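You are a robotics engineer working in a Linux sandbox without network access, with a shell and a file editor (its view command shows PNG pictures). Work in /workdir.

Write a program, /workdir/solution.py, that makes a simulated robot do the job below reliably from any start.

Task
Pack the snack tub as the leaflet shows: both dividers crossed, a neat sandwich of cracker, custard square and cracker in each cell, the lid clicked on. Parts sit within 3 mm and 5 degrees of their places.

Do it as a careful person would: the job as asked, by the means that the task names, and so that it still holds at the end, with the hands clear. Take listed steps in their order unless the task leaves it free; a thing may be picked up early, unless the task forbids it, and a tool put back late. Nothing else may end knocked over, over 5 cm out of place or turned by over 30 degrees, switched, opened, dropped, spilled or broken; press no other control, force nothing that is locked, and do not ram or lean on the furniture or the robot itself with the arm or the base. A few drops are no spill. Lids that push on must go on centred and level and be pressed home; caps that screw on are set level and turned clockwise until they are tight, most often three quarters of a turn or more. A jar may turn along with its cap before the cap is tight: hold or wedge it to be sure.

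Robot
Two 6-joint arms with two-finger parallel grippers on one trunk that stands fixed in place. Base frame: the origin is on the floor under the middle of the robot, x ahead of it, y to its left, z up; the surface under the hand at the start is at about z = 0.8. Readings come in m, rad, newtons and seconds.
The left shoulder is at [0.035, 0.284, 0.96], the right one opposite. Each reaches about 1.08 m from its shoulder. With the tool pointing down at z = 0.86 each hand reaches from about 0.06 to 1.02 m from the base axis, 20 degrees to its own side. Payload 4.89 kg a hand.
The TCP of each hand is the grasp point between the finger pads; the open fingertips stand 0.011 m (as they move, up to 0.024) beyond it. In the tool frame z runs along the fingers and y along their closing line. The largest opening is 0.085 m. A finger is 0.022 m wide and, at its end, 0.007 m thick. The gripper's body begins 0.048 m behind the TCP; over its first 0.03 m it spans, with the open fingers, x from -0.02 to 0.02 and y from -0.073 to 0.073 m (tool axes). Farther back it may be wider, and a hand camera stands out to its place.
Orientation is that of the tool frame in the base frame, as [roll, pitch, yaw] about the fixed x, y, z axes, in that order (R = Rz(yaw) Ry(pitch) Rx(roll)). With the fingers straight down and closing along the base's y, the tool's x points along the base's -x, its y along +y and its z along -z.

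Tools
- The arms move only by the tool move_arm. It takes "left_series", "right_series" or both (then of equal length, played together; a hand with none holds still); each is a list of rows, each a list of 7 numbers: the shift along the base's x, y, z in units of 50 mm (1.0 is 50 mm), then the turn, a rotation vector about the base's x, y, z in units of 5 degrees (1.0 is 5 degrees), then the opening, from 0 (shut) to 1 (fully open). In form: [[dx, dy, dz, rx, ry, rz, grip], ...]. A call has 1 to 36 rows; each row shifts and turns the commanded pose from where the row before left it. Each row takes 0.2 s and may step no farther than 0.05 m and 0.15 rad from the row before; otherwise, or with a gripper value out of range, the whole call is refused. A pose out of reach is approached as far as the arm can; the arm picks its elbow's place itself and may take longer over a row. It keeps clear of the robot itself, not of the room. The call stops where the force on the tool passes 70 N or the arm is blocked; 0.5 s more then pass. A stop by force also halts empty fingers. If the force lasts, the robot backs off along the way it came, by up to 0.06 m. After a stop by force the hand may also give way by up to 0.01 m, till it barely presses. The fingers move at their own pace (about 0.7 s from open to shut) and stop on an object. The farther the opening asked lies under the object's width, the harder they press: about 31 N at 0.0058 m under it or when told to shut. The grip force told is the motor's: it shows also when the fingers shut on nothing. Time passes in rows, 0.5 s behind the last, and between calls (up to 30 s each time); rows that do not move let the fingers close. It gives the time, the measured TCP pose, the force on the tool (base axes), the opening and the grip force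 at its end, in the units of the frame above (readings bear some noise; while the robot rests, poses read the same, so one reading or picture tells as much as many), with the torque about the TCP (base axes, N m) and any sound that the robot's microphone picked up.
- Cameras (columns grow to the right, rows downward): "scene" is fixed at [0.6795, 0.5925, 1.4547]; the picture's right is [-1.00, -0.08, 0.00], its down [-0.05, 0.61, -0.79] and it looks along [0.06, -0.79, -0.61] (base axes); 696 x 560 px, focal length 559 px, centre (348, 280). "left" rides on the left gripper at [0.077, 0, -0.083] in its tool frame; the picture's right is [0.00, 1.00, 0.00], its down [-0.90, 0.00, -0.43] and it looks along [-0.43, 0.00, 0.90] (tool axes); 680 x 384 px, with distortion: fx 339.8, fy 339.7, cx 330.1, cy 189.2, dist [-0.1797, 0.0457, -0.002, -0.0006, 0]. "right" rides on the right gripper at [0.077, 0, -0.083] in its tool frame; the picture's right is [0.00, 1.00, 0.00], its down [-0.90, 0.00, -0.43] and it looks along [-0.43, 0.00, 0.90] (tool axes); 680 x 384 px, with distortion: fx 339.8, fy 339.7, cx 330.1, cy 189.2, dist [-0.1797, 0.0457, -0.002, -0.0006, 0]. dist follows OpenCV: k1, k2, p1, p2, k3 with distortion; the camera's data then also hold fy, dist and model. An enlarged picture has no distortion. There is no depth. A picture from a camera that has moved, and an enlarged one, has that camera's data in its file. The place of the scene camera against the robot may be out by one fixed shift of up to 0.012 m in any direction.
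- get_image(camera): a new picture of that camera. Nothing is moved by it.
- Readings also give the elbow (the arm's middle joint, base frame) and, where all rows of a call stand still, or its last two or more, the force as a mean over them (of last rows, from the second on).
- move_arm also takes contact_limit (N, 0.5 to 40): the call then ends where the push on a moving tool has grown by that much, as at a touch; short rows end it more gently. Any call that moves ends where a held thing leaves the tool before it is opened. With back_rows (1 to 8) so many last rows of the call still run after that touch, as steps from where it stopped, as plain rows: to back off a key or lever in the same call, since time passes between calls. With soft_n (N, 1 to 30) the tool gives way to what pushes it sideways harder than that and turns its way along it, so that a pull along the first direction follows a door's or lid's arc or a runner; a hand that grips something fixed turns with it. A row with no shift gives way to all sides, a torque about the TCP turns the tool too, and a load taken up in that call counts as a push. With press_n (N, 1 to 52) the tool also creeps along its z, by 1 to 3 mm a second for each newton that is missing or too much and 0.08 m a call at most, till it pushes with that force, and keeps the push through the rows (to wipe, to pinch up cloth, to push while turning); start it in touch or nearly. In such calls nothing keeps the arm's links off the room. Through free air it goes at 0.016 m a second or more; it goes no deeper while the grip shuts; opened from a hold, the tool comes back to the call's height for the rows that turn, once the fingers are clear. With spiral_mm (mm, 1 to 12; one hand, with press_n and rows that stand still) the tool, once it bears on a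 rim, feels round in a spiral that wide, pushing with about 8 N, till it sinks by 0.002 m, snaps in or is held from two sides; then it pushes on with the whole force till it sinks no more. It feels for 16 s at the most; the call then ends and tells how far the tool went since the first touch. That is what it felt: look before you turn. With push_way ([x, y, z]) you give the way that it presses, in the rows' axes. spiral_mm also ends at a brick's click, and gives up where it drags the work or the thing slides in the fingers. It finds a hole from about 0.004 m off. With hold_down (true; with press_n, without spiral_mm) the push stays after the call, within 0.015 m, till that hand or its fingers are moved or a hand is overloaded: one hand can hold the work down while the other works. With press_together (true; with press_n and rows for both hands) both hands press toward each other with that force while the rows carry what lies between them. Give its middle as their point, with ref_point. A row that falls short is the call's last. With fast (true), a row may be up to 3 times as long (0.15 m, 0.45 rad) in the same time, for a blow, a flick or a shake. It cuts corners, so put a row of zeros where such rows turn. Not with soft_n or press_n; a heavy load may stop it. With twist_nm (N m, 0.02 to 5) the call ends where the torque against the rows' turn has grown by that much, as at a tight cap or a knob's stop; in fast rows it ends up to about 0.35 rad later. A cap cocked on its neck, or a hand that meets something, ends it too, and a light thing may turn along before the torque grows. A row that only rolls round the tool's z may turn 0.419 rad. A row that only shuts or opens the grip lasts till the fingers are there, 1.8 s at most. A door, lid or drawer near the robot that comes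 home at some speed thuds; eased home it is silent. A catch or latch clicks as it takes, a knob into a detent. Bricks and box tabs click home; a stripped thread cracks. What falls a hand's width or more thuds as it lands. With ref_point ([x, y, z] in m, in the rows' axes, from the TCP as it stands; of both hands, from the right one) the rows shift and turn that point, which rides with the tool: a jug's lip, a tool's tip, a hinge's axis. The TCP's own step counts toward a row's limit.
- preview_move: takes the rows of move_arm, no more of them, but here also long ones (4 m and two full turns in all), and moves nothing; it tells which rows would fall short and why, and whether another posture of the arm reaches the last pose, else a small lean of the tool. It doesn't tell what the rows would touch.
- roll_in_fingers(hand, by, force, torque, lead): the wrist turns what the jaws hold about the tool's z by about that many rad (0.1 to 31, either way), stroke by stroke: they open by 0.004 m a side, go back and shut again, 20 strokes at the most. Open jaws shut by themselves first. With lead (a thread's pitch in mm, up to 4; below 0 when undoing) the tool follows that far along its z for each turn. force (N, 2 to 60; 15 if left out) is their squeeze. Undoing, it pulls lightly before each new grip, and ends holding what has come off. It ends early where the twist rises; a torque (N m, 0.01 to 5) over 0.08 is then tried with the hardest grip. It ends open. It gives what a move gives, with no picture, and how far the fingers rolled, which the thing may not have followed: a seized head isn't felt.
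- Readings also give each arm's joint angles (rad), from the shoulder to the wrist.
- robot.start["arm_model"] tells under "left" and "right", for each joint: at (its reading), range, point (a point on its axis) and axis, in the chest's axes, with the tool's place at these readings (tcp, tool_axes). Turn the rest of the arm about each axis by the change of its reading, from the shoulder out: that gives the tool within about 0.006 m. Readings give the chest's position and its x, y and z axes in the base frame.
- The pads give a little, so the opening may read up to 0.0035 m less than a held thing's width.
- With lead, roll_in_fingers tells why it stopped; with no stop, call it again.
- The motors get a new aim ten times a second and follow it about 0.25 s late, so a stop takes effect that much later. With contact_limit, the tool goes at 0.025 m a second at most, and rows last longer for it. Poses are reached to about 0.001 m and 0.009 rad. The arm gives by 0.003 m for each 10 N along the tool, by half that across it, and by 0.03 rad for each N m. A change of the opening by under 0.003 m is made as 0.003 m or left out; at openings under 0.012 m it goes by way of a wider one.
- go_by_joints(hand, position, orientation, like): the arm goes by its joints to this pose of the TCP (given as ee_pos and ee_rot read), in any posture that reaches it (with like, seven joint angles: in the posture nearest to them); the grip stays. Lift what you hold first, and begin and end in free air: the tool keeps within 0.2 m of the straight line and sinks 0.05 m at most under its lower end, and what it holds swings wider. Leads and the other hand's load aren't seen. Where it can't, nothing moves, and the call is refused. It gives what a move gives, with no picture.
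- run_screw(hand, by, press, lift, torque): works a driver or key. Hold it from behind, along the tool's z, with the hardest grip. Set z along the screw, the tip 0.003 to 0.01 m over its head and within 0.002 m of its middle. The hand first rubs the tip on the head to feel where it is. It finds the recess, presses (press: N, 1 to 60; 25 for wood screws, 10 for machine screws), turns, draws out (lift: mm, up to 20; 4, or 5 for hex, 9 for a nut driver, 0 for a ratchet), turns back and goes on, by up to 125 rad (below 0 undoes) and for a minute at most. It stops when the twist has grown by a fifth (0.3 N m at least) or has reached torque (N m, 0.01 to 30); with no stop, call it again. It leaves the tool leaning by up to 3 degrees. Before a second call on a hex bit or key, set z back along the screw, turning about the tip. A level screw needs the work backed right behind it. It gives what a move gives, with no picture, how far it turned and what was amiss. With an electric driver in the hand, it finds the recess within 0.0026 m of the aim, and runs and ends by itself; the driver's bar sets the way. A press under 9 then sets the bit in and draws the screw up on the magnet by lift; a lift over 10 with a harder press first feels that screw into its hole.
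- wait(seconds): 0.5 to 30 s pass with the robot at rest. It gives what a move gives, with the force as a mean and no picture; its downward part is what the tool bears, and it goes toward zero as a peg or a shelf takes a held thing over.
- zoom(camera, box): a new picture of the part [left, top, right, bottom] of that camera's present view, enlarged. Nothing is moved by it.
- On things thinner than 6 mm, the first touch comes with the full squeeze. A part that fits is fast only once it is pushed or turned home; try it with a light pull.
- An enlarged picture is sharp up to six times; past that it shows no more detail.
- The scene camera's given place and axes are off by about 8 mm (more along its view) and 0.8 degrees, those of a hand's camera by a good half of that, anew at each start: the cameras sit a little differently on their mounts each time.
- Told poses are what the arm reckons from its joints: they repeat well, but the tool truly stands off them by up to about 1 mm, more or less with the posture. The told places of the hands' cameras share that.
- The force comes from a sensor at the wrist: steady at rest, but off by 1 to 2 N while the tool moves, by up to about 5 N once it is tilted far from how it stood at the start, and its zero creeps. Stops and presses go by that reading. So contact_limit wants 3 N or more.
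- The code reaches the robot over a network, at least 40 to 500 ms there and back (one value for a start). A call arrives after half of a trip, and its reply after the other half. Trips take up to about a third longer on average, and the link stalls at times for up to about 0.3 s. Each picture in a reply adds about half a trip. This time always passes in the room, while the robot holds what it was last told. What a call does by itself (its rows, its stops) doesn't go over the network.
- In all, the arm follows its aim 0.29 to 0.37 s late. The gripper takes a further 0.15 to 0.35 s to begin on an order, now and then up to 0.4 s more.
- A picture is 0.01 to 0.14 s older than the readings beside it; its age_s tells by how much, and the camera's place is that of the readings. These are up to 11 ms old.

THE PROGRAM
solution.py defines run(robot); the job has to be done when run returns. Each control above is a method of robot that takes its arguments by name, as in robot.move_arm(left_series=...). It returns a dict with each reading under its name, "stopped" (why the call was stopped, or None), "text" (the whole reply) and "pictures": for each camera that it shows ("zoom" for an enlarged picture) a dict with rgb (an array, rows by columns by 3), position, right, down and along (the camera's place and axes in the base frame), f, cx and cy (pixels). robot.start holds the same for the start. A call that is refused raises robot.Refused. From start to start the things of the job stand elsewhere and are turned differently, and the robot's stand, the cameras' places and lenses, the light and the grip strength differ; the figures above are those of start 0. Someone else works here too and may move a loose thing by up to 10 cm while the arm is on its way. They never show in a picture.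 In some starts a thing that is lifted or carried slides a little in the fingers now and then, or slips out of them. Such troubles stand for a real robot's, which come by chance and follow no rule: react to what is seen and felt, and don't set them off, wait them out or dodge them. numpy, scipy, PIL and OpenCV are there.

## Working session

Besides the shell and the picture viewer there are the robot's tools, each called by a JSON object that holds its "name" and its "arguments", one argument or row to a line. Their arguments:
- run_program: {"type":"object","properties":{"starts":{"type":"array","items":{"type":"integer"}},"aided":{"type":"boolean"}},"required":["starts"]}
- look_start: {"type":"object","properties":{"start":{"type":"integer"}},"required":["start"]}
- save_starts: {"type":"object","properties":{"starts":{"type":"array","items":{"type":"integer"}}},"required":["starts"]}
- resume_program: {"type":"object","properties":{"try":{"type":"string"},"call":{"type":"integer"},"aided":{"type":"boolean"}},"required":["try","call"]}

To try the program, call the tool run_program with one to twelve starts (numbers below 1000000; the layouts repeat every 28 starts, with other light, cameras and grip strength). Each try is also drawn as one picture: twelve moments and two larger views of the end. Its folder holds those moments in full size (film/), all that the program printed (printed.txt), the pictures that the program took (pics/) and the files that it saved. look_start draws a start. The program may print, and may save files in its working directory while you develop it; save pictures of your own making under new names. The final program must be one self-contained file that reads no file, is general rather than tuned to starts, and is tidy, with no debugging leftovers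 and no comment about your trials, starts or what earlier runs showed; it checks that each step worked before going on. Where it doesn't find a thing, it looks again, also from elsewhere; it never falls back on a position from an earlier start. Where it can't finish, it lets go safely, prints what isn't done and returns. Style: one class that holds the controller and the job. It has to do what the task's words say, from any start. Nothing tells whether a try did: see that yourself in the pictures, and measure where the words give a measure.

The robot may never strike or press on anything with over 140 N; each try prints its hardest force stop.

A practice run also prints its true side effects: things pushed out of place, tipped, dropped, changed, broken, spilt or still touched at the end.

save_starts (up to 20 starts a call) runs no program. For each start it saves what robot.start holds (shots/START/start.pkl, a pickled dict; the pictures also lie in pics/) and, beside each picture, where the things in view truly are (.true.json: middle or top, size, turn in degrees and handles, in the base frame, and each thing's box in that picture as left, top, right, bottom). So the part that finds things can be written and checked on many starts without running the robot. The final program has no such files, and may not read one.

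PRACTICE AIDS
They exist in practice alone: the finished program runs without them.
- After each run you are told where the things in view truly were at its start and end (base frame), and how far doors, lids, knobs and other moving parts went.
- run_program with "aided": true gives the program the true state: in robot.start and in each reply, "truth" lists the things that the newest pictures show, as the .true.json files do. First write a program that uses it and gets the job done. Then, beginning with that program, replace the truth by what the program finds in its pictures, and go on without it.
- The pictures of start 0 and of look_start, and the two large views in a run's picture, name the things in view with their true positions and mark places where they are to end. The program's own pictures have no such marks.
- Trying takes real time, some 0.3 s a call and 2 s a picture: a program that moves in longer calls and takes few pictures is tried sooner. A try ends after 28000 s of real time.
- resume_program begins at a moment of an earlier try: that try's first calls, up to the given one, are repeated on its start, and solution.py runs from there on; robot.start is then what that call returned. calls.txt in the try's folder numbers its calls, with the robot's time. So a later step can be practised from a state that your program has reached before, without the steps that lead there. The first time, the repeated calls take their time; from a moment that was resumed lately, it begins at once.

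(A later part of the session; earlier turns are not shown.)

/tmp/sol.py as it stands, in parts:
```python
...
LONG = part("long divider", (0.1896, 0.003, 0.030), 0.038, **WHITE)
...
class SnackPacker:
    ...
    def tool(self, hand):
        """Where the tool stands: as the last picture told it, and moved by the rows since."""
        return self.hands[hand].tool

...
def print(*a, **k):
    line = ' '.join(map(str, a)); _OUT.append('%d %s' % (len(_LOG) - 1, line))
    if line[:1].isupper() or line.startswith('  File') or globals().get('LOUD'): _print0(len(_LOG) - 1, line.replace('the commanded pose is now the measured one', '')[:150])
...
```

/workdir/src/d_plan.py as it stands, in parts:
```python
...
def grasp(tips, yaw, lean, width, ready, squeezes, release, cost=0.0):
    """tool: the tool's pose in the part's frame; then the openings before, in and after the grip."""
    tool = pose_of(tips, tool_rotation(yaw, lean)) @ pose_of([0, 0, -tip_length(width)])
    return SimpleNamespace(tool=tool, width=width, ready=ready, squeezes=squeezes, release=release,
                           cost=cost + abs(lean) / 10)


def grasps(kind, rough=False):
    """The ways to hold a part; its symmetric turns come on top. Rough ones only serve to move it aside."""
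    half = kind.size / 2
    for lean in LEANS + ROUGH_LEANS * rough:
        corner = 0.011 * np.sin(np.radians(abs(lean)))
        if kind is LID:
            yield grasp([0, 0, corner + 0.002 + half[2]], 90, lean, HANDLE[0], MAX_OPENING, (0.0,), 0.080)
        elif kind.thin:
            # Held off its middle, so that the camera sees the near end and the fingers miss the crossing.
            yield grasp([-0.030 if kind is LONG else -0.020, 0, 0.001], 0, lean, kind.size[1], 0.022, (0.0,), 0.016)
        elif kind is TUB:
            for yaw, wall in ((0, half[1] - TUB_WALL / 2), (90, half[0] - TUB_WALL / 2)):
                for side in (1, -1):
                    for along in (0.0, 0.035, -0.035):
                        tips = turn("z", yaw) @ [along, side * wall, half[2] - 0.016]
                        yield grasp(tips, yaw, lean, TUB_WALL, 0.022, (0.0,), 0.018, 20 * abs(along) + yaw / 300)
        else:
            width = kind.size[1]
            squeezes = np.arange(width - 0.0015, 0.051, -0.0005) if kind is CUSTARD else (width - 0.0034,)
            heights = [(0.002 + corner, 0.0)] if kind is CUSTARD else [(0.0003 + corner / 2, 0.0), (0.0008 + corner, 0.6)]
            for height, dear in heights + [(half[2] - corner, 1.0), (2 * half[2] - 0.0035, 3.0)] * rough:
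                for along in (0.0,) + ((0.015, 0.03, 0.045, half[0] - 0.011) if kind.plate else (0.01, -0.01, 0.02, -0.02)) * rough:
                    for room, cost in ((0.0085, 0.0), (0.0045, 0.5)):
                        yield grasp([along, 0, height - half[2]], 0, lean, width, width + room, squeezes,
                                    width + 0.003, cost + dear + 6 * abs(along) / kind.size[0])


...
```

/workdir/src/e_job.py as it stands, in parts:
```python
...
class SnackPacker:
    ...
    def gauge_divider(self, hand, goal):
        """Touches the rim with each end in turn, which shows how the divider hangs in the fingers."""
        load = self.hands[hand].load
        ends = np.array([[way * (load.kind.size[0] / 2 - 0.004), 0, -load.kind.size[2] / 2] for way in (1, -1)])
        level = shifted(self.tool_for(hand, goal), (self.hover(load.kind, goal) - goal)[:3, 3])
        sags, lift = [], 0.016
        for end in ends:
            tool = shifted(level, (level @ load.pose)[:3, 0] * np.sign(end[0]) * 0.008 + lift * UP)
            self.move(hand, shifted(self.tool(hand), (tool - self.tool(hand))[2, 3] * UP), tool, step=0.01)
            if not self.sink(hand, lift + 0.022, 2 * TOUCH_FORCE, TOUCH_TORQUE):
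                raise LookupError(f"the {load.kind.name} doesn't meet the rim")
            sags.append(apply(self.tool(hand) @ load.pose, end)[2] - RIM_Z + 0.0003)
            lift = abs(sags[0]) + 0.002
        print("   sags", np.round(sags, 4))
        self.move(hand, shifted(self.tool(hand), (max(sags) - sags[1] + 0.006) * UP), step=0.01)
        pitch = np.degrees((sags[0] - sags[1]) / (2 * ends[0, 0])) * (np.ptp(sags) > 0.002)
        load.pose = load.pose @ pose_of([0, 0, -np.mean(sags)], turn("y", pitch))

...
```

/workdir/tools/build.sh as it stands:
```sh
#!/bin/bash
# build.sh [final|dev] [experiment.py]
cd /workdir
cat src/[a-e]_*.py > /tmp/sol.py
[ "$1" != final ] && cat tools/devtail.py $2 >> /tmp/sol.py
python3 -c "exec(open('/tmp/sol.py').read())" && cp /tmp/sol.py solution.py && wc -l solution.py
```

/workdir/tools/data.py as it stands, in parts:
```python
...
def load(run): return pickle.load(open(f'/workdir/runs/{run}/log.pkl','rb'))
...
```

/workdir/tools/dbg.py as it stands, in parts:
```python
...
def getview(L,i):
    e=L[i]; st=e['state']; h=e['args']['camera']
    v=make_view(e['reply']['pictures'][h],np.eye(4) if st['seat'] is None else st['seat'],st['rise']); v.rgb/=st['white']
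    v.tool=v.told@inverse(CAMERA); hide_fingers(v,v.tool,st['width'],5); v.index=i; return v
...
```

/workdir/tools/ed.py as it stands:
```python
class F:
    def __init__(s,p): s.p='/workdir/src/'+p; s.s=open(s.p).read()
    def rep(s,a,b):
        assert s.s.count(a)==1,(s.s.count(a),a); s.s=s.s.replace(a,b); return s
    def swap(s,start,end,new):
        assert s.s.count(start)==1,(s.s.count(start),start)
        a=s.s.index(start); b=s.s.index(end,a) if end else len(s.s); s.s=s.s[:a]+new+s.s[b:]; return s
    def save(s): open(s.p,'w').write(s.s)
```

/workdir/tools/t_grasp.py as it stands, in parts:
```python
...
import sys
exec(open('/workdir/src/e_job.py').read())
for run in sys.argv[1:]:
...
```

{"name": "run_program", "arguments": {
  "starts": [3,5,8,12],
  "aided": true
}}

```text
start 3: the program ran to its end; ended at 1855 s after 839 calls; force stops 0; side effects: none; picture: runs/045_start3/film.png
truly, at the start (base frame, m): snack tub middle [0.935, -0.117, 0.823], turned -87.0 degrees; long divider middle [0.953, -0.359, 0.823], turned -99.0 degrees; short divider middle [0.898, -0.35, 0.823], turned -99.0 degrees; plain cracker middle [0.685, 0.2, 0.817], turned -84.0 degrees; plain cracker middle [0.754, 0.205, 0.817], turned -84.0 degrees; custard square middle [0.778, -0.199, 0.813], turned 149.0 degrees; plain cracker middle [0.691, 0.11, 0.817], turned -87.0 degrees; plain cracker middle [0.761, 0.115, 0.817], turned -88.0 degrees; custard square middle [0.689, -0.338, 0.813], turned 27.0 degrees; plain cracker middle [0.697, 0.021, 0.817], turned -86.0 degrees; plain cracker middle [0.767, 0.025, 0.817], turned -88.0 degrees; custard square middle [0.674, -0.194, 0.813], turned -176.0 degrees; plain cracker middle [0.704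, -0.069, 0.817], turned -83.0 degrees; plain cracker middle [0.773, -0.064, 0.817], turned -85.0 degrees; custard square middle [0.812, -0.494, 0.805], turned -142.0 degrees; snack tub lid middle [0.919, 0.136, 0.814], turned -84.0 degrees
truly, at the end (base frame, m): snack tub middle [0.908, -0.13, 0.823], turned -87.0 degrees; long divider middle [0.908, -0.129, 0.819], turned -87.0 degrees; short divider middle [0.908, -0.129, 0.819], turned 3.0 degrees; plain cracker middle [0.685, 0.2, 0.817], turned -84.0 degrees; plain cracker middle [0.754, 0.205, 0.817], turned -84.0 degrees; custard square middle [0.778, -0.199, 0.813], turned 149.0 degrees; plain cracker middle [0.691, 0.11, 0.817], turned -87.0 degrees; plain cracker middle [0.761, 0.115, 0.817], turned -88.0 degrees; custard square middle [0.689, -0.338, 0.813], turned 27.0 degrees; plain cracker middle [0.697, 0.021, 0.817], turned -86.0 degrees; plain cracker middle [0.767, 0.025, 0.817], turned -88.0 degrees; custard square middle [0.674, -0.194, 0.813], turned -176.0 degrees; plain cracker middle [0.704, -0.069, 0.817], turned -83.0 degrees; plain cracker middle [0.773, -0.064, 0.817], turned -85.0 degrees; custard square middle [0.812, -0.494, 0.805], turned -142.0 degrees; snack tub lid middle [0.919, 0.136, 0.814], turned -84.0 degrees
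116 DROP long divider [224.  39.  48.]
116 Looking again: staged.
173 DROP long divider [-5. -0. 60.]
173 Looking again: staged.
244 Fallen [ 0.9068 -0.1427  0.8408] -88 90 1 [([0.906, -0.143, 0.84], -88.0, 13)]
390 DROP short divider [14. -6. 59.]
390 Looking again: staged.
455 Fallen [ 0.913  -0.157   0.8344] 156 25 1 [([0.912, -0.157, 0.833], -24.0, 81)]
480 Looking again: the arm was stopped: stopped in row 9 (left hand): the force on the tool changed by as much as was asked (hand on the other arm); the c
550 Fallen [ 0.9131 -0.1578  0.8375] 156 10 1 [([0.913, -0.158, 0.837], -24.0, 94)]
591 DROP short divider [ 96. -47.  60.]
591 Looking again: staged.
660 Fallen [ 0.7992 -0.2828  0.8098] -2 0 1 [([0.799, -0.283, 0.809], -2.0, 90)]

start 5: the program ran to its end; ended at 3326 s after 1504 calls; force stops 0; side effects: none; picture: runs/045_start5/film.png
truly, at the start (base frame, m): snack tub middle [0.935, -0.221, 0.823], turned -101.0 degrees; long divider middle [0.958, -0.507, 0.823], turned -124.0 degrees; short divider middle [0.911, -0.475, 0.823], turned -124.0 degrees; plain cracker middle [0.703, 0.121, 0.817], turned -93.0 degrees; plain cracker middle [0.772, 0.116, 0.817], turned -93.0 degrees; custard square middle [0.694, -0.434, 0.813], turned 137.0 degrees; plain cracker middle [0.696, 0.031, 0.817], turned -95.0 degrees; plain cracker middle [0.766, 0.026, 0.817], turned -96.0 degrees; custard square middle [0.778, -0.43, 0.813], turned -84.0 degrees; plain cracker middle [0.689, -0.058, 0.817], turned -95.0 degrees; plain cracker middle [0.759, -0.064, 0.817], turned -96.0 degrees; custard square middle [0.786, -0.354, 0.813], turned 7.0 degrees; plain cracker middle [0.683, -0.148, 0.817], turned -92.0 degrees; plain cracker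 middle [0.753, -0.153, 0.817], turned -93.0 degrees; custard square middle [0.792, -0.551, 0.805], turned 136.0 degrees; snack tub lid middle [0.933, 0.034, 0.814], turned -105.0 degrees
truly, at the end (base frame, m): snack tub middle [0.895, -0.238, 0.823], turned -85.0 degrees; long divider middle [0.895, -0.238, 0.819], turned -85.0 degrees; short divider middle [0.895, -0.238, 0.819], turned 5.0 degrees; plain cracker middle [0.703, 0.121, 0.817], turned -93.0 degrees; plain cracker middle [0.772, 0.116, 0.817], turned -93.0 degrees; custard square middle [0.694, -0.434, 0.813], turned 137.0 degrees; plain cracker middle [0.696, 0.031, 0.817], turned -95.0 degrees; plain cracker middle [0.766, 0.026, 0.817], turned -96.0 degrees; custard square middle [0.778, -0.43, 0.813], turned -84.0 degrees; plain cracker middle [0.689, -0.058, 0.817], turned -95.0 degrees; plain cracker middle [0.759, -0.064, 0.817], turned -96.0 degrees; custard square middle [0.785, -0.353, 0.813], turned 7.0 degrees; plain cracker middle [0.683, -0.148, 0.817], turned -92.0 degrees; plain cracker middle [0.753, -0.153, 0.817], turned -93.0 degrees; custard square middle [0.792, -0.551, 0.805], turned 136.0 degrees; snack tub lid middle [0.933, 0.034, 0.814], turned -105.0 degrees
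116 DROP long divider [110.  18.  59.]
116 Looking again: staged.
185 Fallen [ 0.9308 -0.3774  0.8357] 65 16 -1 [([0.931, -0.376, 0.835], -115.0, 98)]
227 DROP long divider [221.  35.  60.]
227 Looking again: staged.
286 Fallen [ 0.9427 -0.4706  0.8239] -117 90 1 [([0.943, -0.47, 0.823], 63.0, 0)]
288 Drag clear [-5. -9.] 0
343 Fallen [ 0.9384 -0.4793  0.8235] 63 90 1 [([0.938, -0.479, 0.823], 63.0, 0)]
345 Drag clear [5. 9.] 0
400 Fallen [ 0.9432 -0.4702  0.8218] -117 90 1 [([0.943, -0.469, 0.823], 63.0, 0)]
402 Drag clear [-5. -9.] 0
457 Fallen [ 0.9391 -0.4793  0.8238] 63 90 1 [([0.939, -0.479, 0.823], 63.0, 0)]
459 Drag clear [5. 9.] 0
494 Looking again: the fingers can't get at the fallen long divider.
550 Fallen [ 0.9439 -0.4703  0.8233] 63 90 1 [([0.944, -0.469, 0.823], 63.0, 0)]
552 Drag clear [5. 9.] 0
615 Fallen [ 0.9534 -0.4616  0.8267] -117 58 1 [([0.949, -0.459, 0.823], 63.0, 0)]
617 Drag clear [-5. -9.] 0
694 Fallen [ 0.9456 -0.4744  0.8273] -117 60 1 [([0.944, -0.467, 0.823], 63.0, 0)]
696 Drag clear [-5. -9.] 0
753 Fallen [ 0.9393 -0.4774  0.8231] 63 90 1 [([0.939, -0.477, 0.823], 63.0, 0)]
755 Drag clear [5. 9.] 0
790 Looking again: the fingers can't get at the fallen long divider.
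846 Fallen [ 0.9434 -0.4691  0.8235] -117 89 1 [([0.943, -0.468, 0.823], 63.0, 0)]
848 Drag clear [-5. -9.] 0
905 Fallen [ 0.9381 -0.478   0.8235] 63 90 1 [([0.938, -0.477, 0.823], 63.0, 0)]
907 Drag clear [ 9. -5.] 0
990 Fallen [ 0.9464 -0.4825  0.8137] 56 16 -1 [([0.946, -0.482, 0.814], 56.0, 74)]
1157 DROP short divider [143. -39.  60.]
1157 Looking again: staged.
1212 Fallen [ 0.8618 -0.3991  0.8161] 135 6 1 [([0.862, -0.398, 0.816], -45.0, 85)]
1254 DROP short divider [ 85. -27.  60.]
1254 Looking again: staged.
1323 Fallen [ 0.8669 -0.3677  0.8127] 165 9 1 [([0.867, -0.367, 0.812], -15.0, 87)]

start 8: the program ran to its end; ended at 2528 s after 1148 calls; force stops 0; side effects: cs short is still touched; picture: runs/045_start8/film.png
truly, at the start (base frame, m): snack tub middle [0.875, -0.057, 0.823], turned -81.0 degrees; long divider middle [0.893, -0.33, 0.823], turned -80.0 degrees; short divider middle [0.837, -0.339, 0.823], turned -80.0 degrees; plain cracker middle [0.65, 0.267, 0.817], turned -90.0 degrees; plain cracker middle [0.72, 0.265, 0.817], turned -90.0 degrees; custard square middle [0.714, -0.188, 0.813], turned -93.0 degrees; plain cracker middle [0.648, 0.177, 0.817], turned -92.0 degrees; plain cracker middle [0.718, 0.175, 0.817], turned -94.0 degrees; custard square middle [0.69, -0.283, 0.813], turned 7.0 degrees; plain cracker middle [0.646, 0.087, 0.817], turned -92.0 degrees; plain cracker middle [0.716, 0.085, 0.817], turned -94.0 degrees; custard square middle [0.646, -0.184, 0.813], turned -96.0 degrees; plain cracker middle [0.644, -0.003, 0.817], turned -89.0 degrees; plain cracker middle [0.714, -0.005, 0.817], turned -91.0 degrees; custard square middle [0.732, -0.446, 0.805], turned 51.0 degrees; snack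 tub lid middle [0.855, 0.203, 0.814], turned -93.0 degrees
truly, at the end (base frame, m): snack tub middle [0.841, -0.1, 0.823], turned -81.0 degrees; long divider middle [0.842, -0.1, 0.819], turned -81.0 degrees; short divider middle [0.841, -0.1, 0.845], turned 9.0 degrees; plain cracker middle [0.65, 0.267, 0.817], turned -90.0 degrees; plain cracker middle [0.72, 0.265, 0.817], turned -90.0 degrees; custard square middle [0.714, -0.188, 0.813], turned -93.0 degrees; plain cracker middle [0.648, 0.177, 0.817], turned -92.0 degrees; plain cracker middle [0.718, 0.175, 0.817], turned -94.0 degrees; custard square middle [0.69, -0.283, 0.813], turned 7.0 degrees; plain cracker middle [0.646, 0.087, 0.817], turned -92.0 degrees; plain cracker middle [0.716, 0.085, 0.817], turned -94.0 degrees; custard square middle [0.646, -0.184, 0.813], turned -96.0 degrees; plain cracker middle [0.644, -0.003, 0.817], turned -89.0 degrees; plain cracker middle [0.714, -0.005, 0.817], turned -91.0 degrees; custard square middle [0.732, -0.446, 0.805], turned 51.0 degrees; snack tub lid middle [0.855, 0.203, 0.814], turned -93.0 degrees
116 DROP long divider [237.   8.  31.]
116 Looking again: staged.
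173 DROP long divider [84.  3. 59.]
173 Looking again: staged.
242 Fallen [ 0.8561 -0.1404  0.8314] 96 16 1 [([0.855, -0.14, 0.832], -84.0, 91)]
407 DROP short divider [156. -27.  59.]
407 Looking again: staged.
462 Fallen [ 0.8346 -0.2711  0.8155] 152 18 1 [([0.834, -0.271, 0.815], -28.0, 77)]
504 DROP short divider [ 89. -13.  59.]
504 Looking again: staged.
573 Fallen [ 0.8425 -0.2196  0.8026] 13 0 -1 [([0.841, -0.219, 0.801], 13.0, 90)]
575 Drag clear [ -3. -31.] 0
676 Fallen [ 0.8399 -0.2505  0.8023] 14 0 -1 [([0.839, -0.25, 0.801], 14.0, 90)]
682 Looking again: the fingers met something on their way to the fallen short divider.
734 Fallen [ 0.8397 -0.2503  0.8022] 14 0 -1 [([0.839, -0.25, 0.801], 14.0, 90)]
752 Looking again: the fallen short divider slipped out of the fingers.
807 Fallen [ 0.8393 -0.2506  0.8019] 14 0 -1 [([0.838, -0.25, 0.801], 14.0, 90)]
813 Looking again: the fingers met something on their way to the fallen short divider.
865 Fallen [ 0.8392 -0.2505  0.802 ] 14 0 -1 [([0.838, -0.25, 0.801], 14.0, 90)]
1148 Looking again: the short divider doesn't find its grooves.
1148 Gave up the short divider could not be put in its place

start 12: the program ran to its end; ended at 2105 s after 883 calls; force stops 0; side effects: none; picture: runs/045_start12/film.png
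truly, at the start (base frame, m): snack tub middle [0.924, -0.18, 0.823], turned 97.0 degrees; long divider middle [0.906, -0.4, 0.823], turned -85.0 degrees; short divider middle [0.85, -0.404, 0.823], turned -85.0 degrees; plain cracker middle [0.682, 0.103, 0.817], turned -89.0 degrees; plain cracker middle [0.752, 0.102, 0.817], turned -89.0 degrees; custard square middle [0.771, -0.526, 0.805], turned -173.0 degrees; plain cracker middle [0.681, 0.013, 0.817], turned -91.0 degrees; plain cracker middle [0.751, 0.012, 0.817], turned -92.0 degrees; custard square middle [0.74, -0.257, 0.813], turned 98.0 degrees; plain cracker middle [0.681, -0.077, 0.817], turned -91.0 degrees; plain cracker middle [0.751, -0.078, 0.817], turned -92.0 degrees; custard square middle [0.679, -0.35, 0.813], turned 144.0 degrees; plain cracker middle [0.681, -0.167, 0.817], turned -88.0 degrees; plain cracker middle [0.751, -0.168, 0.817], turned -89.0 degrees; custard square middle [0.676, -0.516, 0.805], turned -22.0 degrees; snack tub lid middle [0.936, 0.074, 0.814], turned -95.0 degrees
truly, at the end (base frame, m): snack tub middle [0.89, -0.199, 0.823], turned 102.0 degrees; long divider middle [0.89, -0.199, 0.819], turned -78.0 degrees; short divider middle [0.89, -0.199, 0.819], turned 12.0 degrees; plain cracker middle [0.682, 0.103, 0.817], turned -89.0 degrees; plain cracker middle [0.752, 0.102, 0.817], turned -89.0 degrees; custard square middle [0.771, -0.526, 0.805], turned -173.0 degrees; plain cracker middle [0.681, 0.013, 0.817], turned -91.0 degrees; plain cracker middle [0.751, 0.012, 0.817], turned -92.0 degrees; custard square middle [0.74, -0.257, 0.813], turned 98.0 degrees; plain cracker middle [0.681, -0.077, 0.817], turned -91.0 degrees; plain cracker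 middle [0.751, -0.078, 0.817], turned -92.0 degrees; custard square middle [0.679, -0.35, 0.813], turned 144.0 degrees; plain cracker middle [0.681, -0.167, 0.817], turned -88.0 degrees; plain cracker middle [0.751, -0.168, 0.817], turned -89.0 degrees; custard square middle [0.676, -0.516, 0.805], turned -22.0 degrees; snack tub lid middle [0.936, 0.074, 0.814], turned -95.0 degrees
116 DROP long divider [ 80. -10.  59.]
116 Looking again: staged.
217 Looking again: no fallen long divider is where one was seen.
275 Fallen [ 0.8893 -0.2531  0.8476] 94 88 1 [([0.889, -0.252, 0.847], -86.0, 18)]
289 DROP long divider [ 52. -11.  68.]
289 Looking again: staged.
400 Fallen [ 0.8841 -0.2416  0.8456] 91 87 1 [([0.884, -0.241, 0.845], -89.0, 16)]
546 DROP short divider [138. -52.  59.]
546 Looking again: staged.
601 Fallen [ 0.8581 -0.3641  0.8175] 133 0 1 [([0.857, -0.363, 0.817], -47.0, 90)]
639 DROP short divider [20. -6. 59.]
639 Looking again: staged.
710 Fallen [ 0.8941 -0.2259  0.8362] -17 0 -1 [([0.893, -0.225, 0.835], -17.0, 90)]
```

```bash
cd /workdir; awk '$1>=860' runs/045_start8/out.txt | cut -c1-150 | head -60
```

```text
865 Fallen [ 0.8392 -0.2505  0.802 ] 14 0 -1 [([0.838, -0.25, 0.801], 14.0, 90)]
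948    sags [ 0.0025 -0.0105]
964   caught at 0.0399 1.1 -0.2 [0. 0. 0.]
971   caught at 0.0399 2.2 -0.169 [-0.5  0.   0. ]
978   caught at 0.0399 1.8 -0.137 [-1.  0.  0.]
985   caught at 0.0399 1.3 -0.182 [-1.5  0.   0. ]
1002   caught at 0.0299 2.8 -0.072 [-2.  0.  0.]
1009   caught at 0.0299 1.6 -0.076 [-2.  1.  1.]
1015   caught at 0.0309 0.9 -0.084 [-2.5  1.   1. ]
1024   caught at 0.0289 2.4 -0.061 [-3.  1.  1.]
1029   caught at 0.0309 1.3 -0.086 [-3. -1. -1.]
1039   caught at 0.0289 2.7 -0.037 [-3.5 -1.  -1. ]
1049   caught at 0.0279 2.1 -0.005 [-2.5  0.   0. ]
1056   caught at 0.0289 2.2 -0.106 [-4.5  0.   0. ]
1061   caught at 0.0309 1.1 -0.101 [-5.  0.  0.]
1071   caught at 0.0289 2.4 -0.078 [-5.5  0.   0. ]
1081   caught at 0.0279 2.2 0.0 [-6.  0.  0.]
1089   caught at 0.0279 2.1 -0.094 [-4.  1.  1.]
1094   caught at 0.0299 1.5 -0.079 [-4.5  1.   1. ]
1103   caught at 0.0289 2.5 -0.119 [-5.  1.  1.]
1110   caught at 0.0299 1.7 -0.075 [-5.5  1.   1. ]
1117   caught at 0.0299 1.7 -0.075 [-6.  1.  1.]
1123   caught at 0.0309 1.6 -0.086 [-6.5  1.   1. ]
1134   caught at 0.0279 2.2 -0.063 [-7.  1.  1.]
1139   caught at 0.0299 1.5 -0.092 [-9. -1. -1.]
1147   caught at 0.0289 2.6 -0.054 [-9.5 -1.  -1. ]
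1148 Looking again: the short divider doesn't find its grooves.
1148 Gave up the short divider could not be put in its place
```

View /workdir/runs/045_start8/film.png

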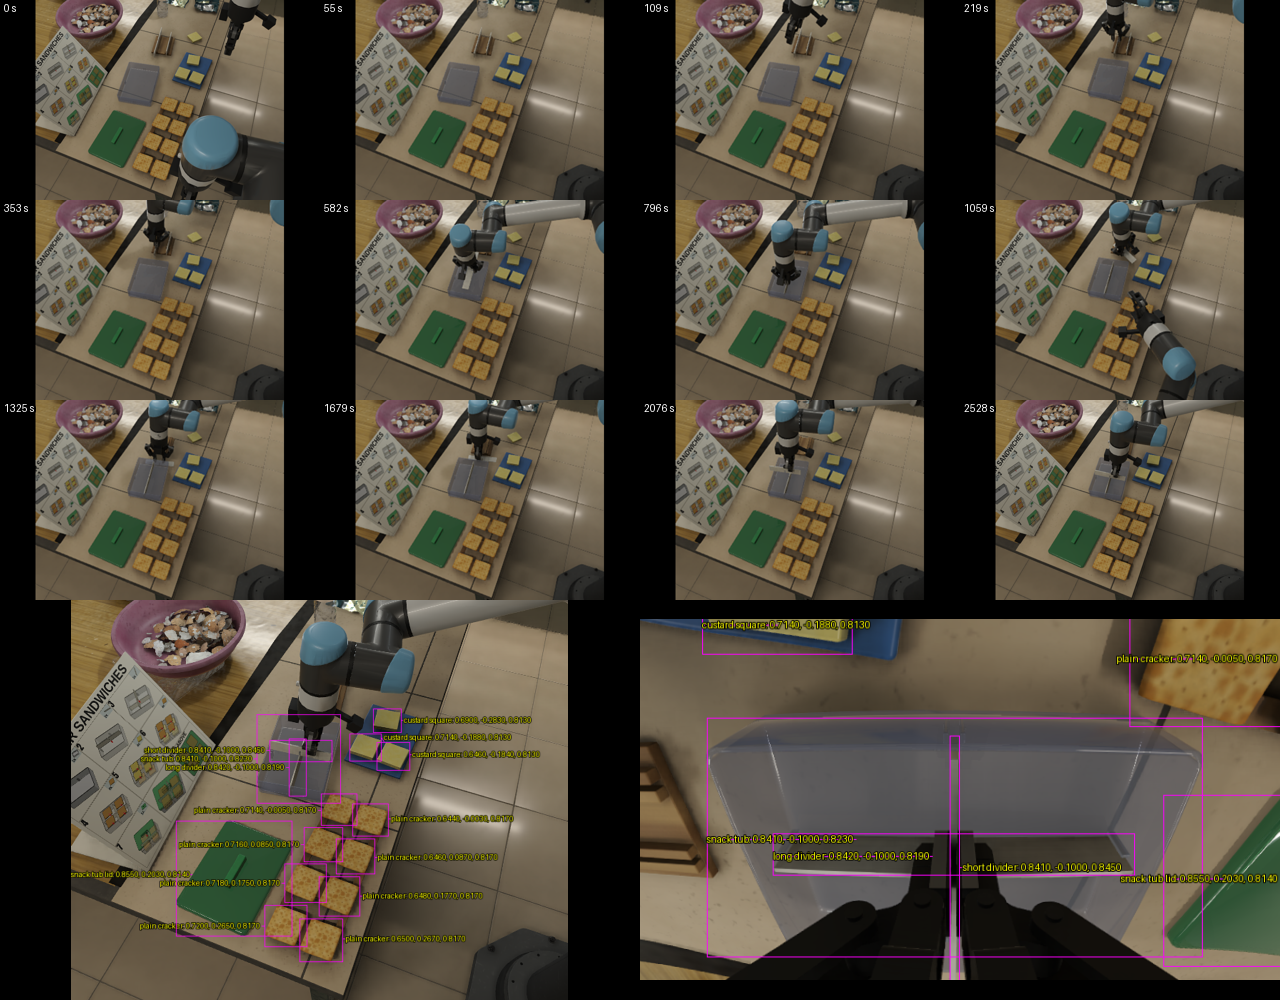

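```bash
cd /workdir/tools; sed -n 1,200p dbg.py | head -80; python3 dbg.py 045_start8 list 860 1010 | cut -c1-170 | head -70
```

```text
"""dbg.py run [list a b | show i j k ...]"""
import sys; sys.path.insert(0,'/workdir/tools')
from data import *
exec(libs('a','b','c','d')); G=globals()
KINDS={k.name:k for k in (TUB,LID,CRACKER,CUSTARD,LONG,SHORT,*FALLEN.values())}
TN={'tub':'snack tub','lid':'snack tub lid','cracker':'plain cracker'}
def getview(L,i):
    e=L[i]; st=e['state']; h=e['args']['camera']
    v=make_view(e['reply']['pictures'][h],np.eye(4) if st['seat'] is None else st['seat'],st['rise']); v.rgb/=st['white']
    v.tool=v.told@inverse(CAMERA); hide_fingers(v,v.tool,st['width'],5); v.index=i; return v
def truth_err(L,i,kind,pose):
    T=[t for t in (L[i]['reply'].get('truth') or []) if t['name']==TN.get(kind,kind)]
    if not T: return ''
    t=min(T,key=lambda t:np.linalg.norm(np.array(t['centre'])-pose[:3,3])); c=np.array(t['centre'])
    if kind=='lid': c[2]-=0.008
    return 'err %s y%.0f t%.0f/%.0f'%(((pose[:3,3]-c)*1e3).round(1),wrap(yaw_of(pose)-t['yaw'],KINDS[kind].period),tilt_of(pose),t['tilt'])
def listing(L,a,b,moves=True):
    for i in range(a,min(b,len(L))):
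        e=L[i]; r=e['reply']
        if e['call']=='move_arm':
            h='right' if 'right_series' in e['args'] else 'left'
            if moves or r['stopped']: print(i,'/'.join(e['stack'][-3:]),len(e['args'][h+'_series']),np.array(r[h+'_ee_pos']),'F',r[h+'_wrist_force'],'w %.1f %.1fN'%(r[h+'_gripper_width']*1e3,r[h+'_gripper_force']),(r['stopped'] or '')[:70])
        elif e['call']=='get_image':
            print(i,'IMG','/'.join(e['stack'][-3:-1]))
            for n in e['notes']:
                if n['by']!='detect' or len(e['notes'])<5: print('     ',n['by'],n['kind'],'sup %.2f str %.2f seen %.2f g%.1f'%(n['support'],n.get('strength',0),n['seen'],n.get('growth',0)*1e3),n['pose'][:3,3],'%.2f'%yaw_of(n['pose']),truth_err(L,i,n['kind'],n['pose']))
def show(L,ids,out='a.png',cols=2,scale=1):
    ids=[next(j for j in range(i,len(L)) if 'state' in L[j]) for i in ids]
    ims=[]
    for i in ids:
        v=getview(L,i); fits=[(KINDS[n['kind']],n['pose']) for e in L[i:i+2] for n in e['notes'] if i in n['views']]
        ims.append(draw(G,v,fits))
    sheet(ims,out,cols,scale,ids)
def moved(L,thr=0.0025):
    last={}
    for i,e in enumerate(L):
        for t in (e['reply'].get('truth') or []):
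            c=np.array(t['centre']); l=last.setdefault(t['name'],[])
            if l and min(np.linalg.norm(c-o) for o in l[-8:])>thr and not e.get('state',{}).get('load',None): print(i,'/'.join(e.get('stack',[])[-4:-2]),t['name'],c,t['yaw'],t['tilt'])
            if not l or min(np.linalg.norm(c-o) for o in l)>thr: l.append(c)
if __name__=='__main__':
    L=load(sys.argv[1]); n=[int(x) for x in sys.argv[3:]]
    if sys.argv[2]=='list': listing(L,*n)
    elif sys.argv[2]=='fits': listing(L,*n,moves=False)
    elif sys.argv[2]=='moved': moved(L)
    else: show(L,n)
860 look_round/travel/move 25 [ 0.8673 -0.3438  0.9573] F [-2.1, 0.4, 0.1] w 84.7 0.0N 
861 IMG look_round/_look
862 look_round/travel/move 6 [ 0.8418 -0.2583  0.9386] F [-1.4, 0.4, 0.2] w 84.7 0.1N 
863 IMG look_round/_look
864 look_round/travel/move 25 [ 0.8385 -0.241   0.9385] F [-0.8, -0.5, -1.5] w 84.7 0.0N 
865 IMG look_round/_look
      fit_loose fallen short divider sup 1.00 str 0.99 seen 1.00 g0.1 [ 0.8392 -0.2505  0.802 ] 13.76 
      fit_loose fallen short divider sup 1.00 str 0.99 seen 1.00 g0.1 [ 0.8392 -0.2505  0.802 ] 13.76 
      locate fallen short divider sup 1.00 str 0.99 seen 1.00 g0.1 [ 0.8392 -0.2505  0.802 ] 13.76 
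866 pick/travel/move 14 [ 0.844  -0.2484  0.8595] F [-0.8, 0.1, -0.2] w 34.8 0.0N 
867 IMG pick/_look
      pick fallen short divider sup 1.00 str 0.99 seen 1.00 g0.0 [ 0.839  -0.2504  0.802 ] 13.78 
      fit_loose fallen short divider sup 1.00 str 0.99 seen 1.00 g0.0 [ 0.8392 -0.2504  0.8018] 13.77 
      fit_loose fallen short divider sup 1.00 str 0.99 seen 1.00 g0.0 [ 0.8392 -0.2504  0.8018] 13.77 
868 fetch_fallen/pick/move 5 [ 0.8456 -0.2488  0.8447] F [-0.2, 0.2, 0.0] w 34.8 0.0N 
869 IMG pick/_look
      pick fallen short divider sup 1.00 str 0.99 seen 1.00 g0.0 [ 0.8394 -0.2504  0.8018] 13.79 
      fit_loose fallen short divider sup 1.00 str 0.99 seen 1.00 g0.0 [ 0.8392 -0.2504  0.8018] 13.78 
      fit_loose fallen short divider sup 1.00 str 0.99 seen 1.00 g0.0 [ 0.8392 -0.2504  0.8019] 13.78 
870 fetch_fallen/pick/move 2 [ 0.8456 -0.2486  0.8449] F [-0.1, -0.3, -0.4] w 34.8 0.0N 
871 fetch/fetch_fallen/pick 8 [ 0.8503 -0.2477  0.8262] F [-1.0, 0.0, 1.4] w 34.8 0.2N stopped in row 8 (right hand): the force on the tool changed by as muc
872 pick/sink/feel 5 [ 0.8504 -0.2477  0.8263] F [-1.2, 0.0, 0.9] w 34.8 0.1N 
873 pick/sink/feel 5 [ 0.8504 -0.2477  0.8263] F [-0.9, 0.0, 0.9] w 34.8 0.1N 
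874 pick/sink/feel 5 [ 0.8504 -0.2476  0.8262] F [-0.7, 0.2, 3.1] w 34.8 0.4N 
875 pick/sink/feel 5 [ 0.8504 -0.2476  0.8261] F [-1.1, 0.3, 5.0] w 34.8 0.6N 
876 pick/sink/feel 5 [ 0.8504 -0.2476  0.8261] F [-1.0, 0.3, 4.9] w 34.8 0.6N 
877 pick/grip/set_opening 1 [ 0.8506 -0.2481  0.8267] F [-0.1, -1.1, 4.3] w 29.7 17.7N 
878 pick/grip/set_opening 1 [ 0.8506 -0.248   0.8267] F [0.0, -1.0, 4.3] w 29.7 17.5N 
879 pick/grip/set_opening 1 [ 0.8506 -0.248   0.8267] F [-0.3, -0.7, 4.4] w 29.7 18.6N 
880 fetch_fallen/pick/move 4 [ 0.8501 -0.2481  0.8385] F [-0.7, 0.5, -1.4] w 29.7 17.4N 
881 IMG pick/_look
      measure_load fallen short divider sup 1.00 str 0.99 seen 0.56 g0.3 [ 0.8357 -0.2518  0.8159] 13.54 
      measure_load fallen short divider sup 1.00 str 0.99 seen 0.56 g0.3 [ 0.8357 -0.2518  0.8159] 13.54 
      measure_load fallen short divider sup 1.00 str 0.99 seen 0.58 g0.2 [ 0.8396 -0.2509  0.8127] 13.54 
882 fetch_fallen/stand_up/move 26 [0.6703 0.0888 0.9829] F [1.8, -1.3, -1.9] w 85.1 0.0N 
883 carry/travel/move 15 [ 0.7758 -0.0148  0.9453] F [-0.1, -0.2, -0.7] w 29.7 17.7N 
884 stand_up/hand_over/move 2 [0.6703 0.0888 0.9829] F [1.5, -0.9, -1.5] w 32.3 0.3N 
885 stand_up/hand_over/move 14 [0.7108 0.0485 0.9621] F [1.9, -0.3, -1.3] w 32.3 0.1N 
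886 hand_over/grip/set_opening 1 [0.7104 0.0487 0.9606] F [0.5, 0.7, -1.6] w 3.5 36.0N 
887 hand_over/grip/set_opening 1 [0.7105 0.0487 0.9608] F [0.4, 0.9, -1.6] w 3.5 35.9N 
888 hand_over/grip/set_opening 1 [0.7105 0.0487 0.9608] F [0.6, 0.9, -1.6] w 3.5 36.5N 
889 stand_up/hand_over/set_opening 1 [ 0.7778 -0.0167  0.9519] F [-0.6, 0.1, -0.4] w 34.8 0.0N 
890 stand_up/hand_over/move 13 [ 0.7826 -0.022   1.0037] F [-0.8, 1.2, -0.2] w 34.8 0.0N 
891 fetch_fallen/stand_up/move 22 [0.7109 0.0486 0.9532] F [1.6, -1.4, -1.4] w 2.9 35.8N 
892 stand_up/hand_over/move 3 [ 0.7678 -0.0071  1.016 ] F [-1.8, 0.3, 0.0] w 31.7 0.1N 
893 stand_up/hand_over/move 13 [0.7532 0.0078 0.9597] F [-0.9, 0.0, 0.2] w 31.7 0.2N 
894 hand_over/grip/set_opening 1 [0.7528 0.0075 0.9595] F [-3.5, -1.8, 0.6] w 2.9 35.8N 
895 hand_over/grip/set_opening 1 [0.7528 0.0075 0.9595] F [-3.2, -1.9, 0.4] w 2.9 35.7N 
896 hand_over/grip/set_opening 1 [0.7528 0.0075 0.9595] F [-3.2, -1.8, 0.4] w 2.9 35.4N 
897 stand_up/hand_over/set_opening 1 [0.7111 0.0488 0.9533] F [1.6, -1.3, -1.0] w 22.0 0.2N 
898 stand_up/hand_over/move 14 [0.6702 0.0887 0.974 ] F [1.8, -1.4, -1.4] w 22.0 0.1N 
899 stand_up/let_go/set_opening 1 [0.6702 0.0887 0.9739] F [1.8, -1.5, -1.6] w 22.0 0.1N 
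900 fetch_fallen/stand_up/move 14 [0.4589 0.4997 1.0791] F [1.1, -0.2, -0.5] w 22.0 0.0N 
901 carry/travel/move 12 [ 0.827  -0.1004  0.9595] F [-0.9, 0.9, -0.1] w 2.9 35.3N 
902 insert_divider/gauge_divider/move 8 [ 0.835  -0.0993  0.9061] F [-0.5, -0.3, -0.5] w 2.9 35.6N 
903 gauge_divider/sink/feel 5 [ 0.835  -0.0992  0.9064] F [-0.7, -0.1, -0.4] w 2.9 35.7N 
904 gauge_divider/sink/feel 5 [ 0.835  -0.0992  0.9064] F [-0.7, 0.1, -0.4] w 2.9 35.9N 
905 gauge_divider/sink/feel 5 [ 0.835  -0.0992  0.9056] F [-0.5, 0.0, -0.7] w 2.9 35.8N 
906 gauge_divider/sink/feel 5 [ 0.8349 -0.0993  0.9047] F [-0.8, 0.0, -0.2] w 2.9 35.6N 
907 gauge_divider/sink/feel 5 [ 0.8348 -0.0994  0.9037] F [-0.9, 0.0, -0.6] w 2.9 35.4N 
908 gauge_divider/sink/feel 5 [ 0.835  -0.0995  0.9028] F [-0.8, -0.1, -0.5] w 2.9 35.9N 
909 gauge_divider/sink/feel 5 [ 0.8349 -0.0991  0.9016] F [-0.5, 0.3, -0.2] w 2.9 35.4N 
910 gauge_divider/sink/feel 5 [ 0.8349 -0.0994  0.9006] F [-0.3, 0.4, -0.7] w 2.9 35.4N 
911 gauge_divider/sink/feel 5 [ 0.8352 -0.0993  0.8993] F [-0.8, -0.2, -0.4] w 2.9 35.5N 
912 gauge_divider/sink/feel 5 [ 0.835  -0.0992  0.8984] F [-0.1, 0.3, -0.2] w 2.9 35.9N 
913 gauge_divider/sink/feel 5 [ 0.835  -0.0992  0.8975] F [-0.5, 0.3, 0.3] w 2.9 35.9N 
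914 gauge_divider/sink/feel 5 [ 0.835  -0.0993  0.8967] F [-0.7, 0.5, -0.1] w 2.9 35.5N 
915 gauge_divider/sink/feel 5 [ 0.8349 -0.0993  0.8955] F [-0.2, 0.8, 0.0] w 2.9 35.5N 
916 gauge_divider/sink/feel 5 [ 0.8349 -0.0993  0.8946] F [-0.3, 0.4, -0.1] w 2.9 36.2N 
917 gauge_divider/sink/feel 5 [ 0.8348 -0.0992  0.8937] F [-0.3, -0.1, 0.5] w 2.9 35.4N 
```

```bash
cd /workdir/tools; python3 dbg.py 045_start8 fits 945 1010 | cut -c1-170 | head -30; python3 - <<'E'
from dbg import *
L=load('045_start8')
for i in range(878,1150):
    T=[t for t in (L[i]['reply'].get('truth') or []) if t['name']=='short divider']
    if T and L[i]['call']=='get_image':
        st=L[i]['state']; v=getview(L,i)
        print(i,T[0]['centre'],T[0]['yaw'],T[0]['tilt'], None if not st['load'] else ((v.tool@st['load'][1])[:3,3].round(4), (v.tool@st['load'][1])[:3,0].round(3)))
E
```

```text
950 IMG line_up/_look
      measure_load short divider sup 0.83 str 0.53 seen 0.15 g0.3 [ 0.8399 -0.0982  0.8727] 9.54 err [-5.1 -1.2  5.7] y-0 t6/0
      track_tub tub sup 0.98 str 0.71 seen 0.75 g0.2 [ 0.8466 -0.0979  0.823 ] -80.69 err [ 0.6  0.1 -0. ] y0 t0/0
      track_tub tub sup 0.99 str 0.76 seen 0.87 g0.1 [ 0.8469 -0.0981  0.823 ] -80.72 err [ 0.9 -0.1 -0. ] y0 t0/0
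952 IMG line_up/_look
      measure_load short divider sup 1.00 str 0.48 seen 0.12 g0.2 [ 0.8468 -0.0989  0.8656] 9.20 err [-2.2 -0.9  5.6] y0 t0/5
      track_tub tub sup 0.99 str 0.73 seen 0.75 g0.1 [ 0.8465 -0.0978  0.823 ] -80.64 err [ 0.5  0.2 -0. ] y0 t0/0
      track_tub tub sup 1.00 str 0.76 seen 0.87 g0.1 [ 0.8469 -0.0981  0.823 ] -80.74 err [ 0.9 -0.1 -0. ] y0 t0/0
954 IMG line_up/_look
      measure_load short divider sup 0.80 str 0.43 seen 0.12 g0.2 [ 0.8475 -0.0975  0.8655] 9.20 err [-1.5 -0.5  5.5] y0 t0/5
      track_tub tub sup 1.00 str 0.73 seen 0.75 g0.1 [ 0.8464 -0.0979  0.823 ] -80.68 err [ 0.4  0.1 -0. ] y0 t0/0
      track_tub tub sup 1.00 str 0.76 seen 0.87 g0.1 [ 0.8469 -0.0981  0.823 ] -80.73 err [ 0.9 -0.1 -0. ] y0 t0/0
881 [0.838, -0.251, 0.813] 14.0 91 (array([ 0.8357, -0.2518,  0.8159]), array([0.972, 0.234, 0.002]))
950 [0.845, -0.097, 0.867] 10.0 0 (array([ 0.8399, -0.0982,  0.8727]), array([ 0.982,  0.165, -0.097]))
952 [0.849, -0.098, 0.86] 9.0 5 (array([ 0.8468, -0.0989,  0.8656]), array([0.987, 0.16 , 0.001]))
954 [0.849, -0.097, 0.86] 9.0 5 (array([ 0.8475, -0.0976,  0.8655]), array([0.987, 0.16 , 0.   ]))Traceback (most recent call last):
  File "<stdin>", line 4, in <module>
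IndexError: list index out of range
```

```bash
cd /workdir/tools; cp -r ../src /tmp/src_bak5; cat > /tmp/e9.py <<'E'
from ed import F
F('d_plan.py').rep('''            yield grasp([-0.030 if kind is LONG else -0.020, 0, 0.001], 0, lean, kind.size[1], 0.022, (0.0,), 0.016)
''','''            for ready, cost in ((0.022, 0.0), (0.013, 1.0)):
                yield grasp([-0.030 if kind is LONG else -0.020, 0, 0.001], 0, lean, kind.size[1], ready, (0.0,), 0.016, cost)
''').save()
F('e_job.py').rep('load.kind.size[0] / 2 - 0.004), 0, -load','load.kind.size[0] / 2 - 0.010), 0, -load').rep('np.sign(end[0]) * 0.008 + lift','np.sign(end[0]) * 0.012 + lift').save()
E
PYTHONPATH=. python3 /tmp/e9.py; cat x_drop.py; ./build.sh dev
```

```text
DROP=dict(kinds=('cracker','custard square','lid'),chance=0.6,near=0.6,seed=1)
def experiment(robot):
    """the whole job, with parts let fall on purpose somewhere along their way"""
    P=SnackPacker(robot); rng=np.random.default_rng(int(abs(robot.start['right_ee_pos'][0])*1e5)+DROP.get('seed',0)); play=P.play; S=SimpleNamespace(step=-1,left=None)
    carry=P.carry
    def staged(hand,goal):
        load=P.hands[hand].load
        if S.step!=len(P.packed) and load.kind.name in DROP['kinds'] and flat_gap(load.kind,goal,TUB,P.tub)<0:
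            S.step=len(P.packed)
            if rng.random()<DROP['chance']:
                far=gap(P.tool(hand)@load.pose,goal); S.goal=goal
                S.left=rng.uniform(0.004,min(0.14,far)) if rng.random()<DROP['near'] else rng.uniform(0.004,far)
        try: carry(hand,goal)
        finally: S.left=None
    def dropping(hand,rows,**o):
        arm=P.hands[hand]
        if S.left is not None and arm.load:
            at=arm.tool
            for k,row in enumerate(rows):
                at=twisted(at,row)
                if gap(at@arm.load.pose,S.goal)<S.left:
                    share=rng.random(); play(hand,list(rows[:k])+[row*share],**o); arm.opening=min(arm.load.hold.width+0.012,MAX_OPENING)
                    play(hand,[row*0.3]*2); play(hand,[np.zeros(6)]); S.left=None
                    print('DROP',len(P.packed),arm.load.kind.name,(apply(inverse(P.tub),(arm.tool@arm.load.pose)[:3,3])*1e3).round())
                    raise LookupError('staged')
        return play(hand,rows,**o)
    P.carry=staged; P.play=dropping
    P.run()
1909 solution.py
```

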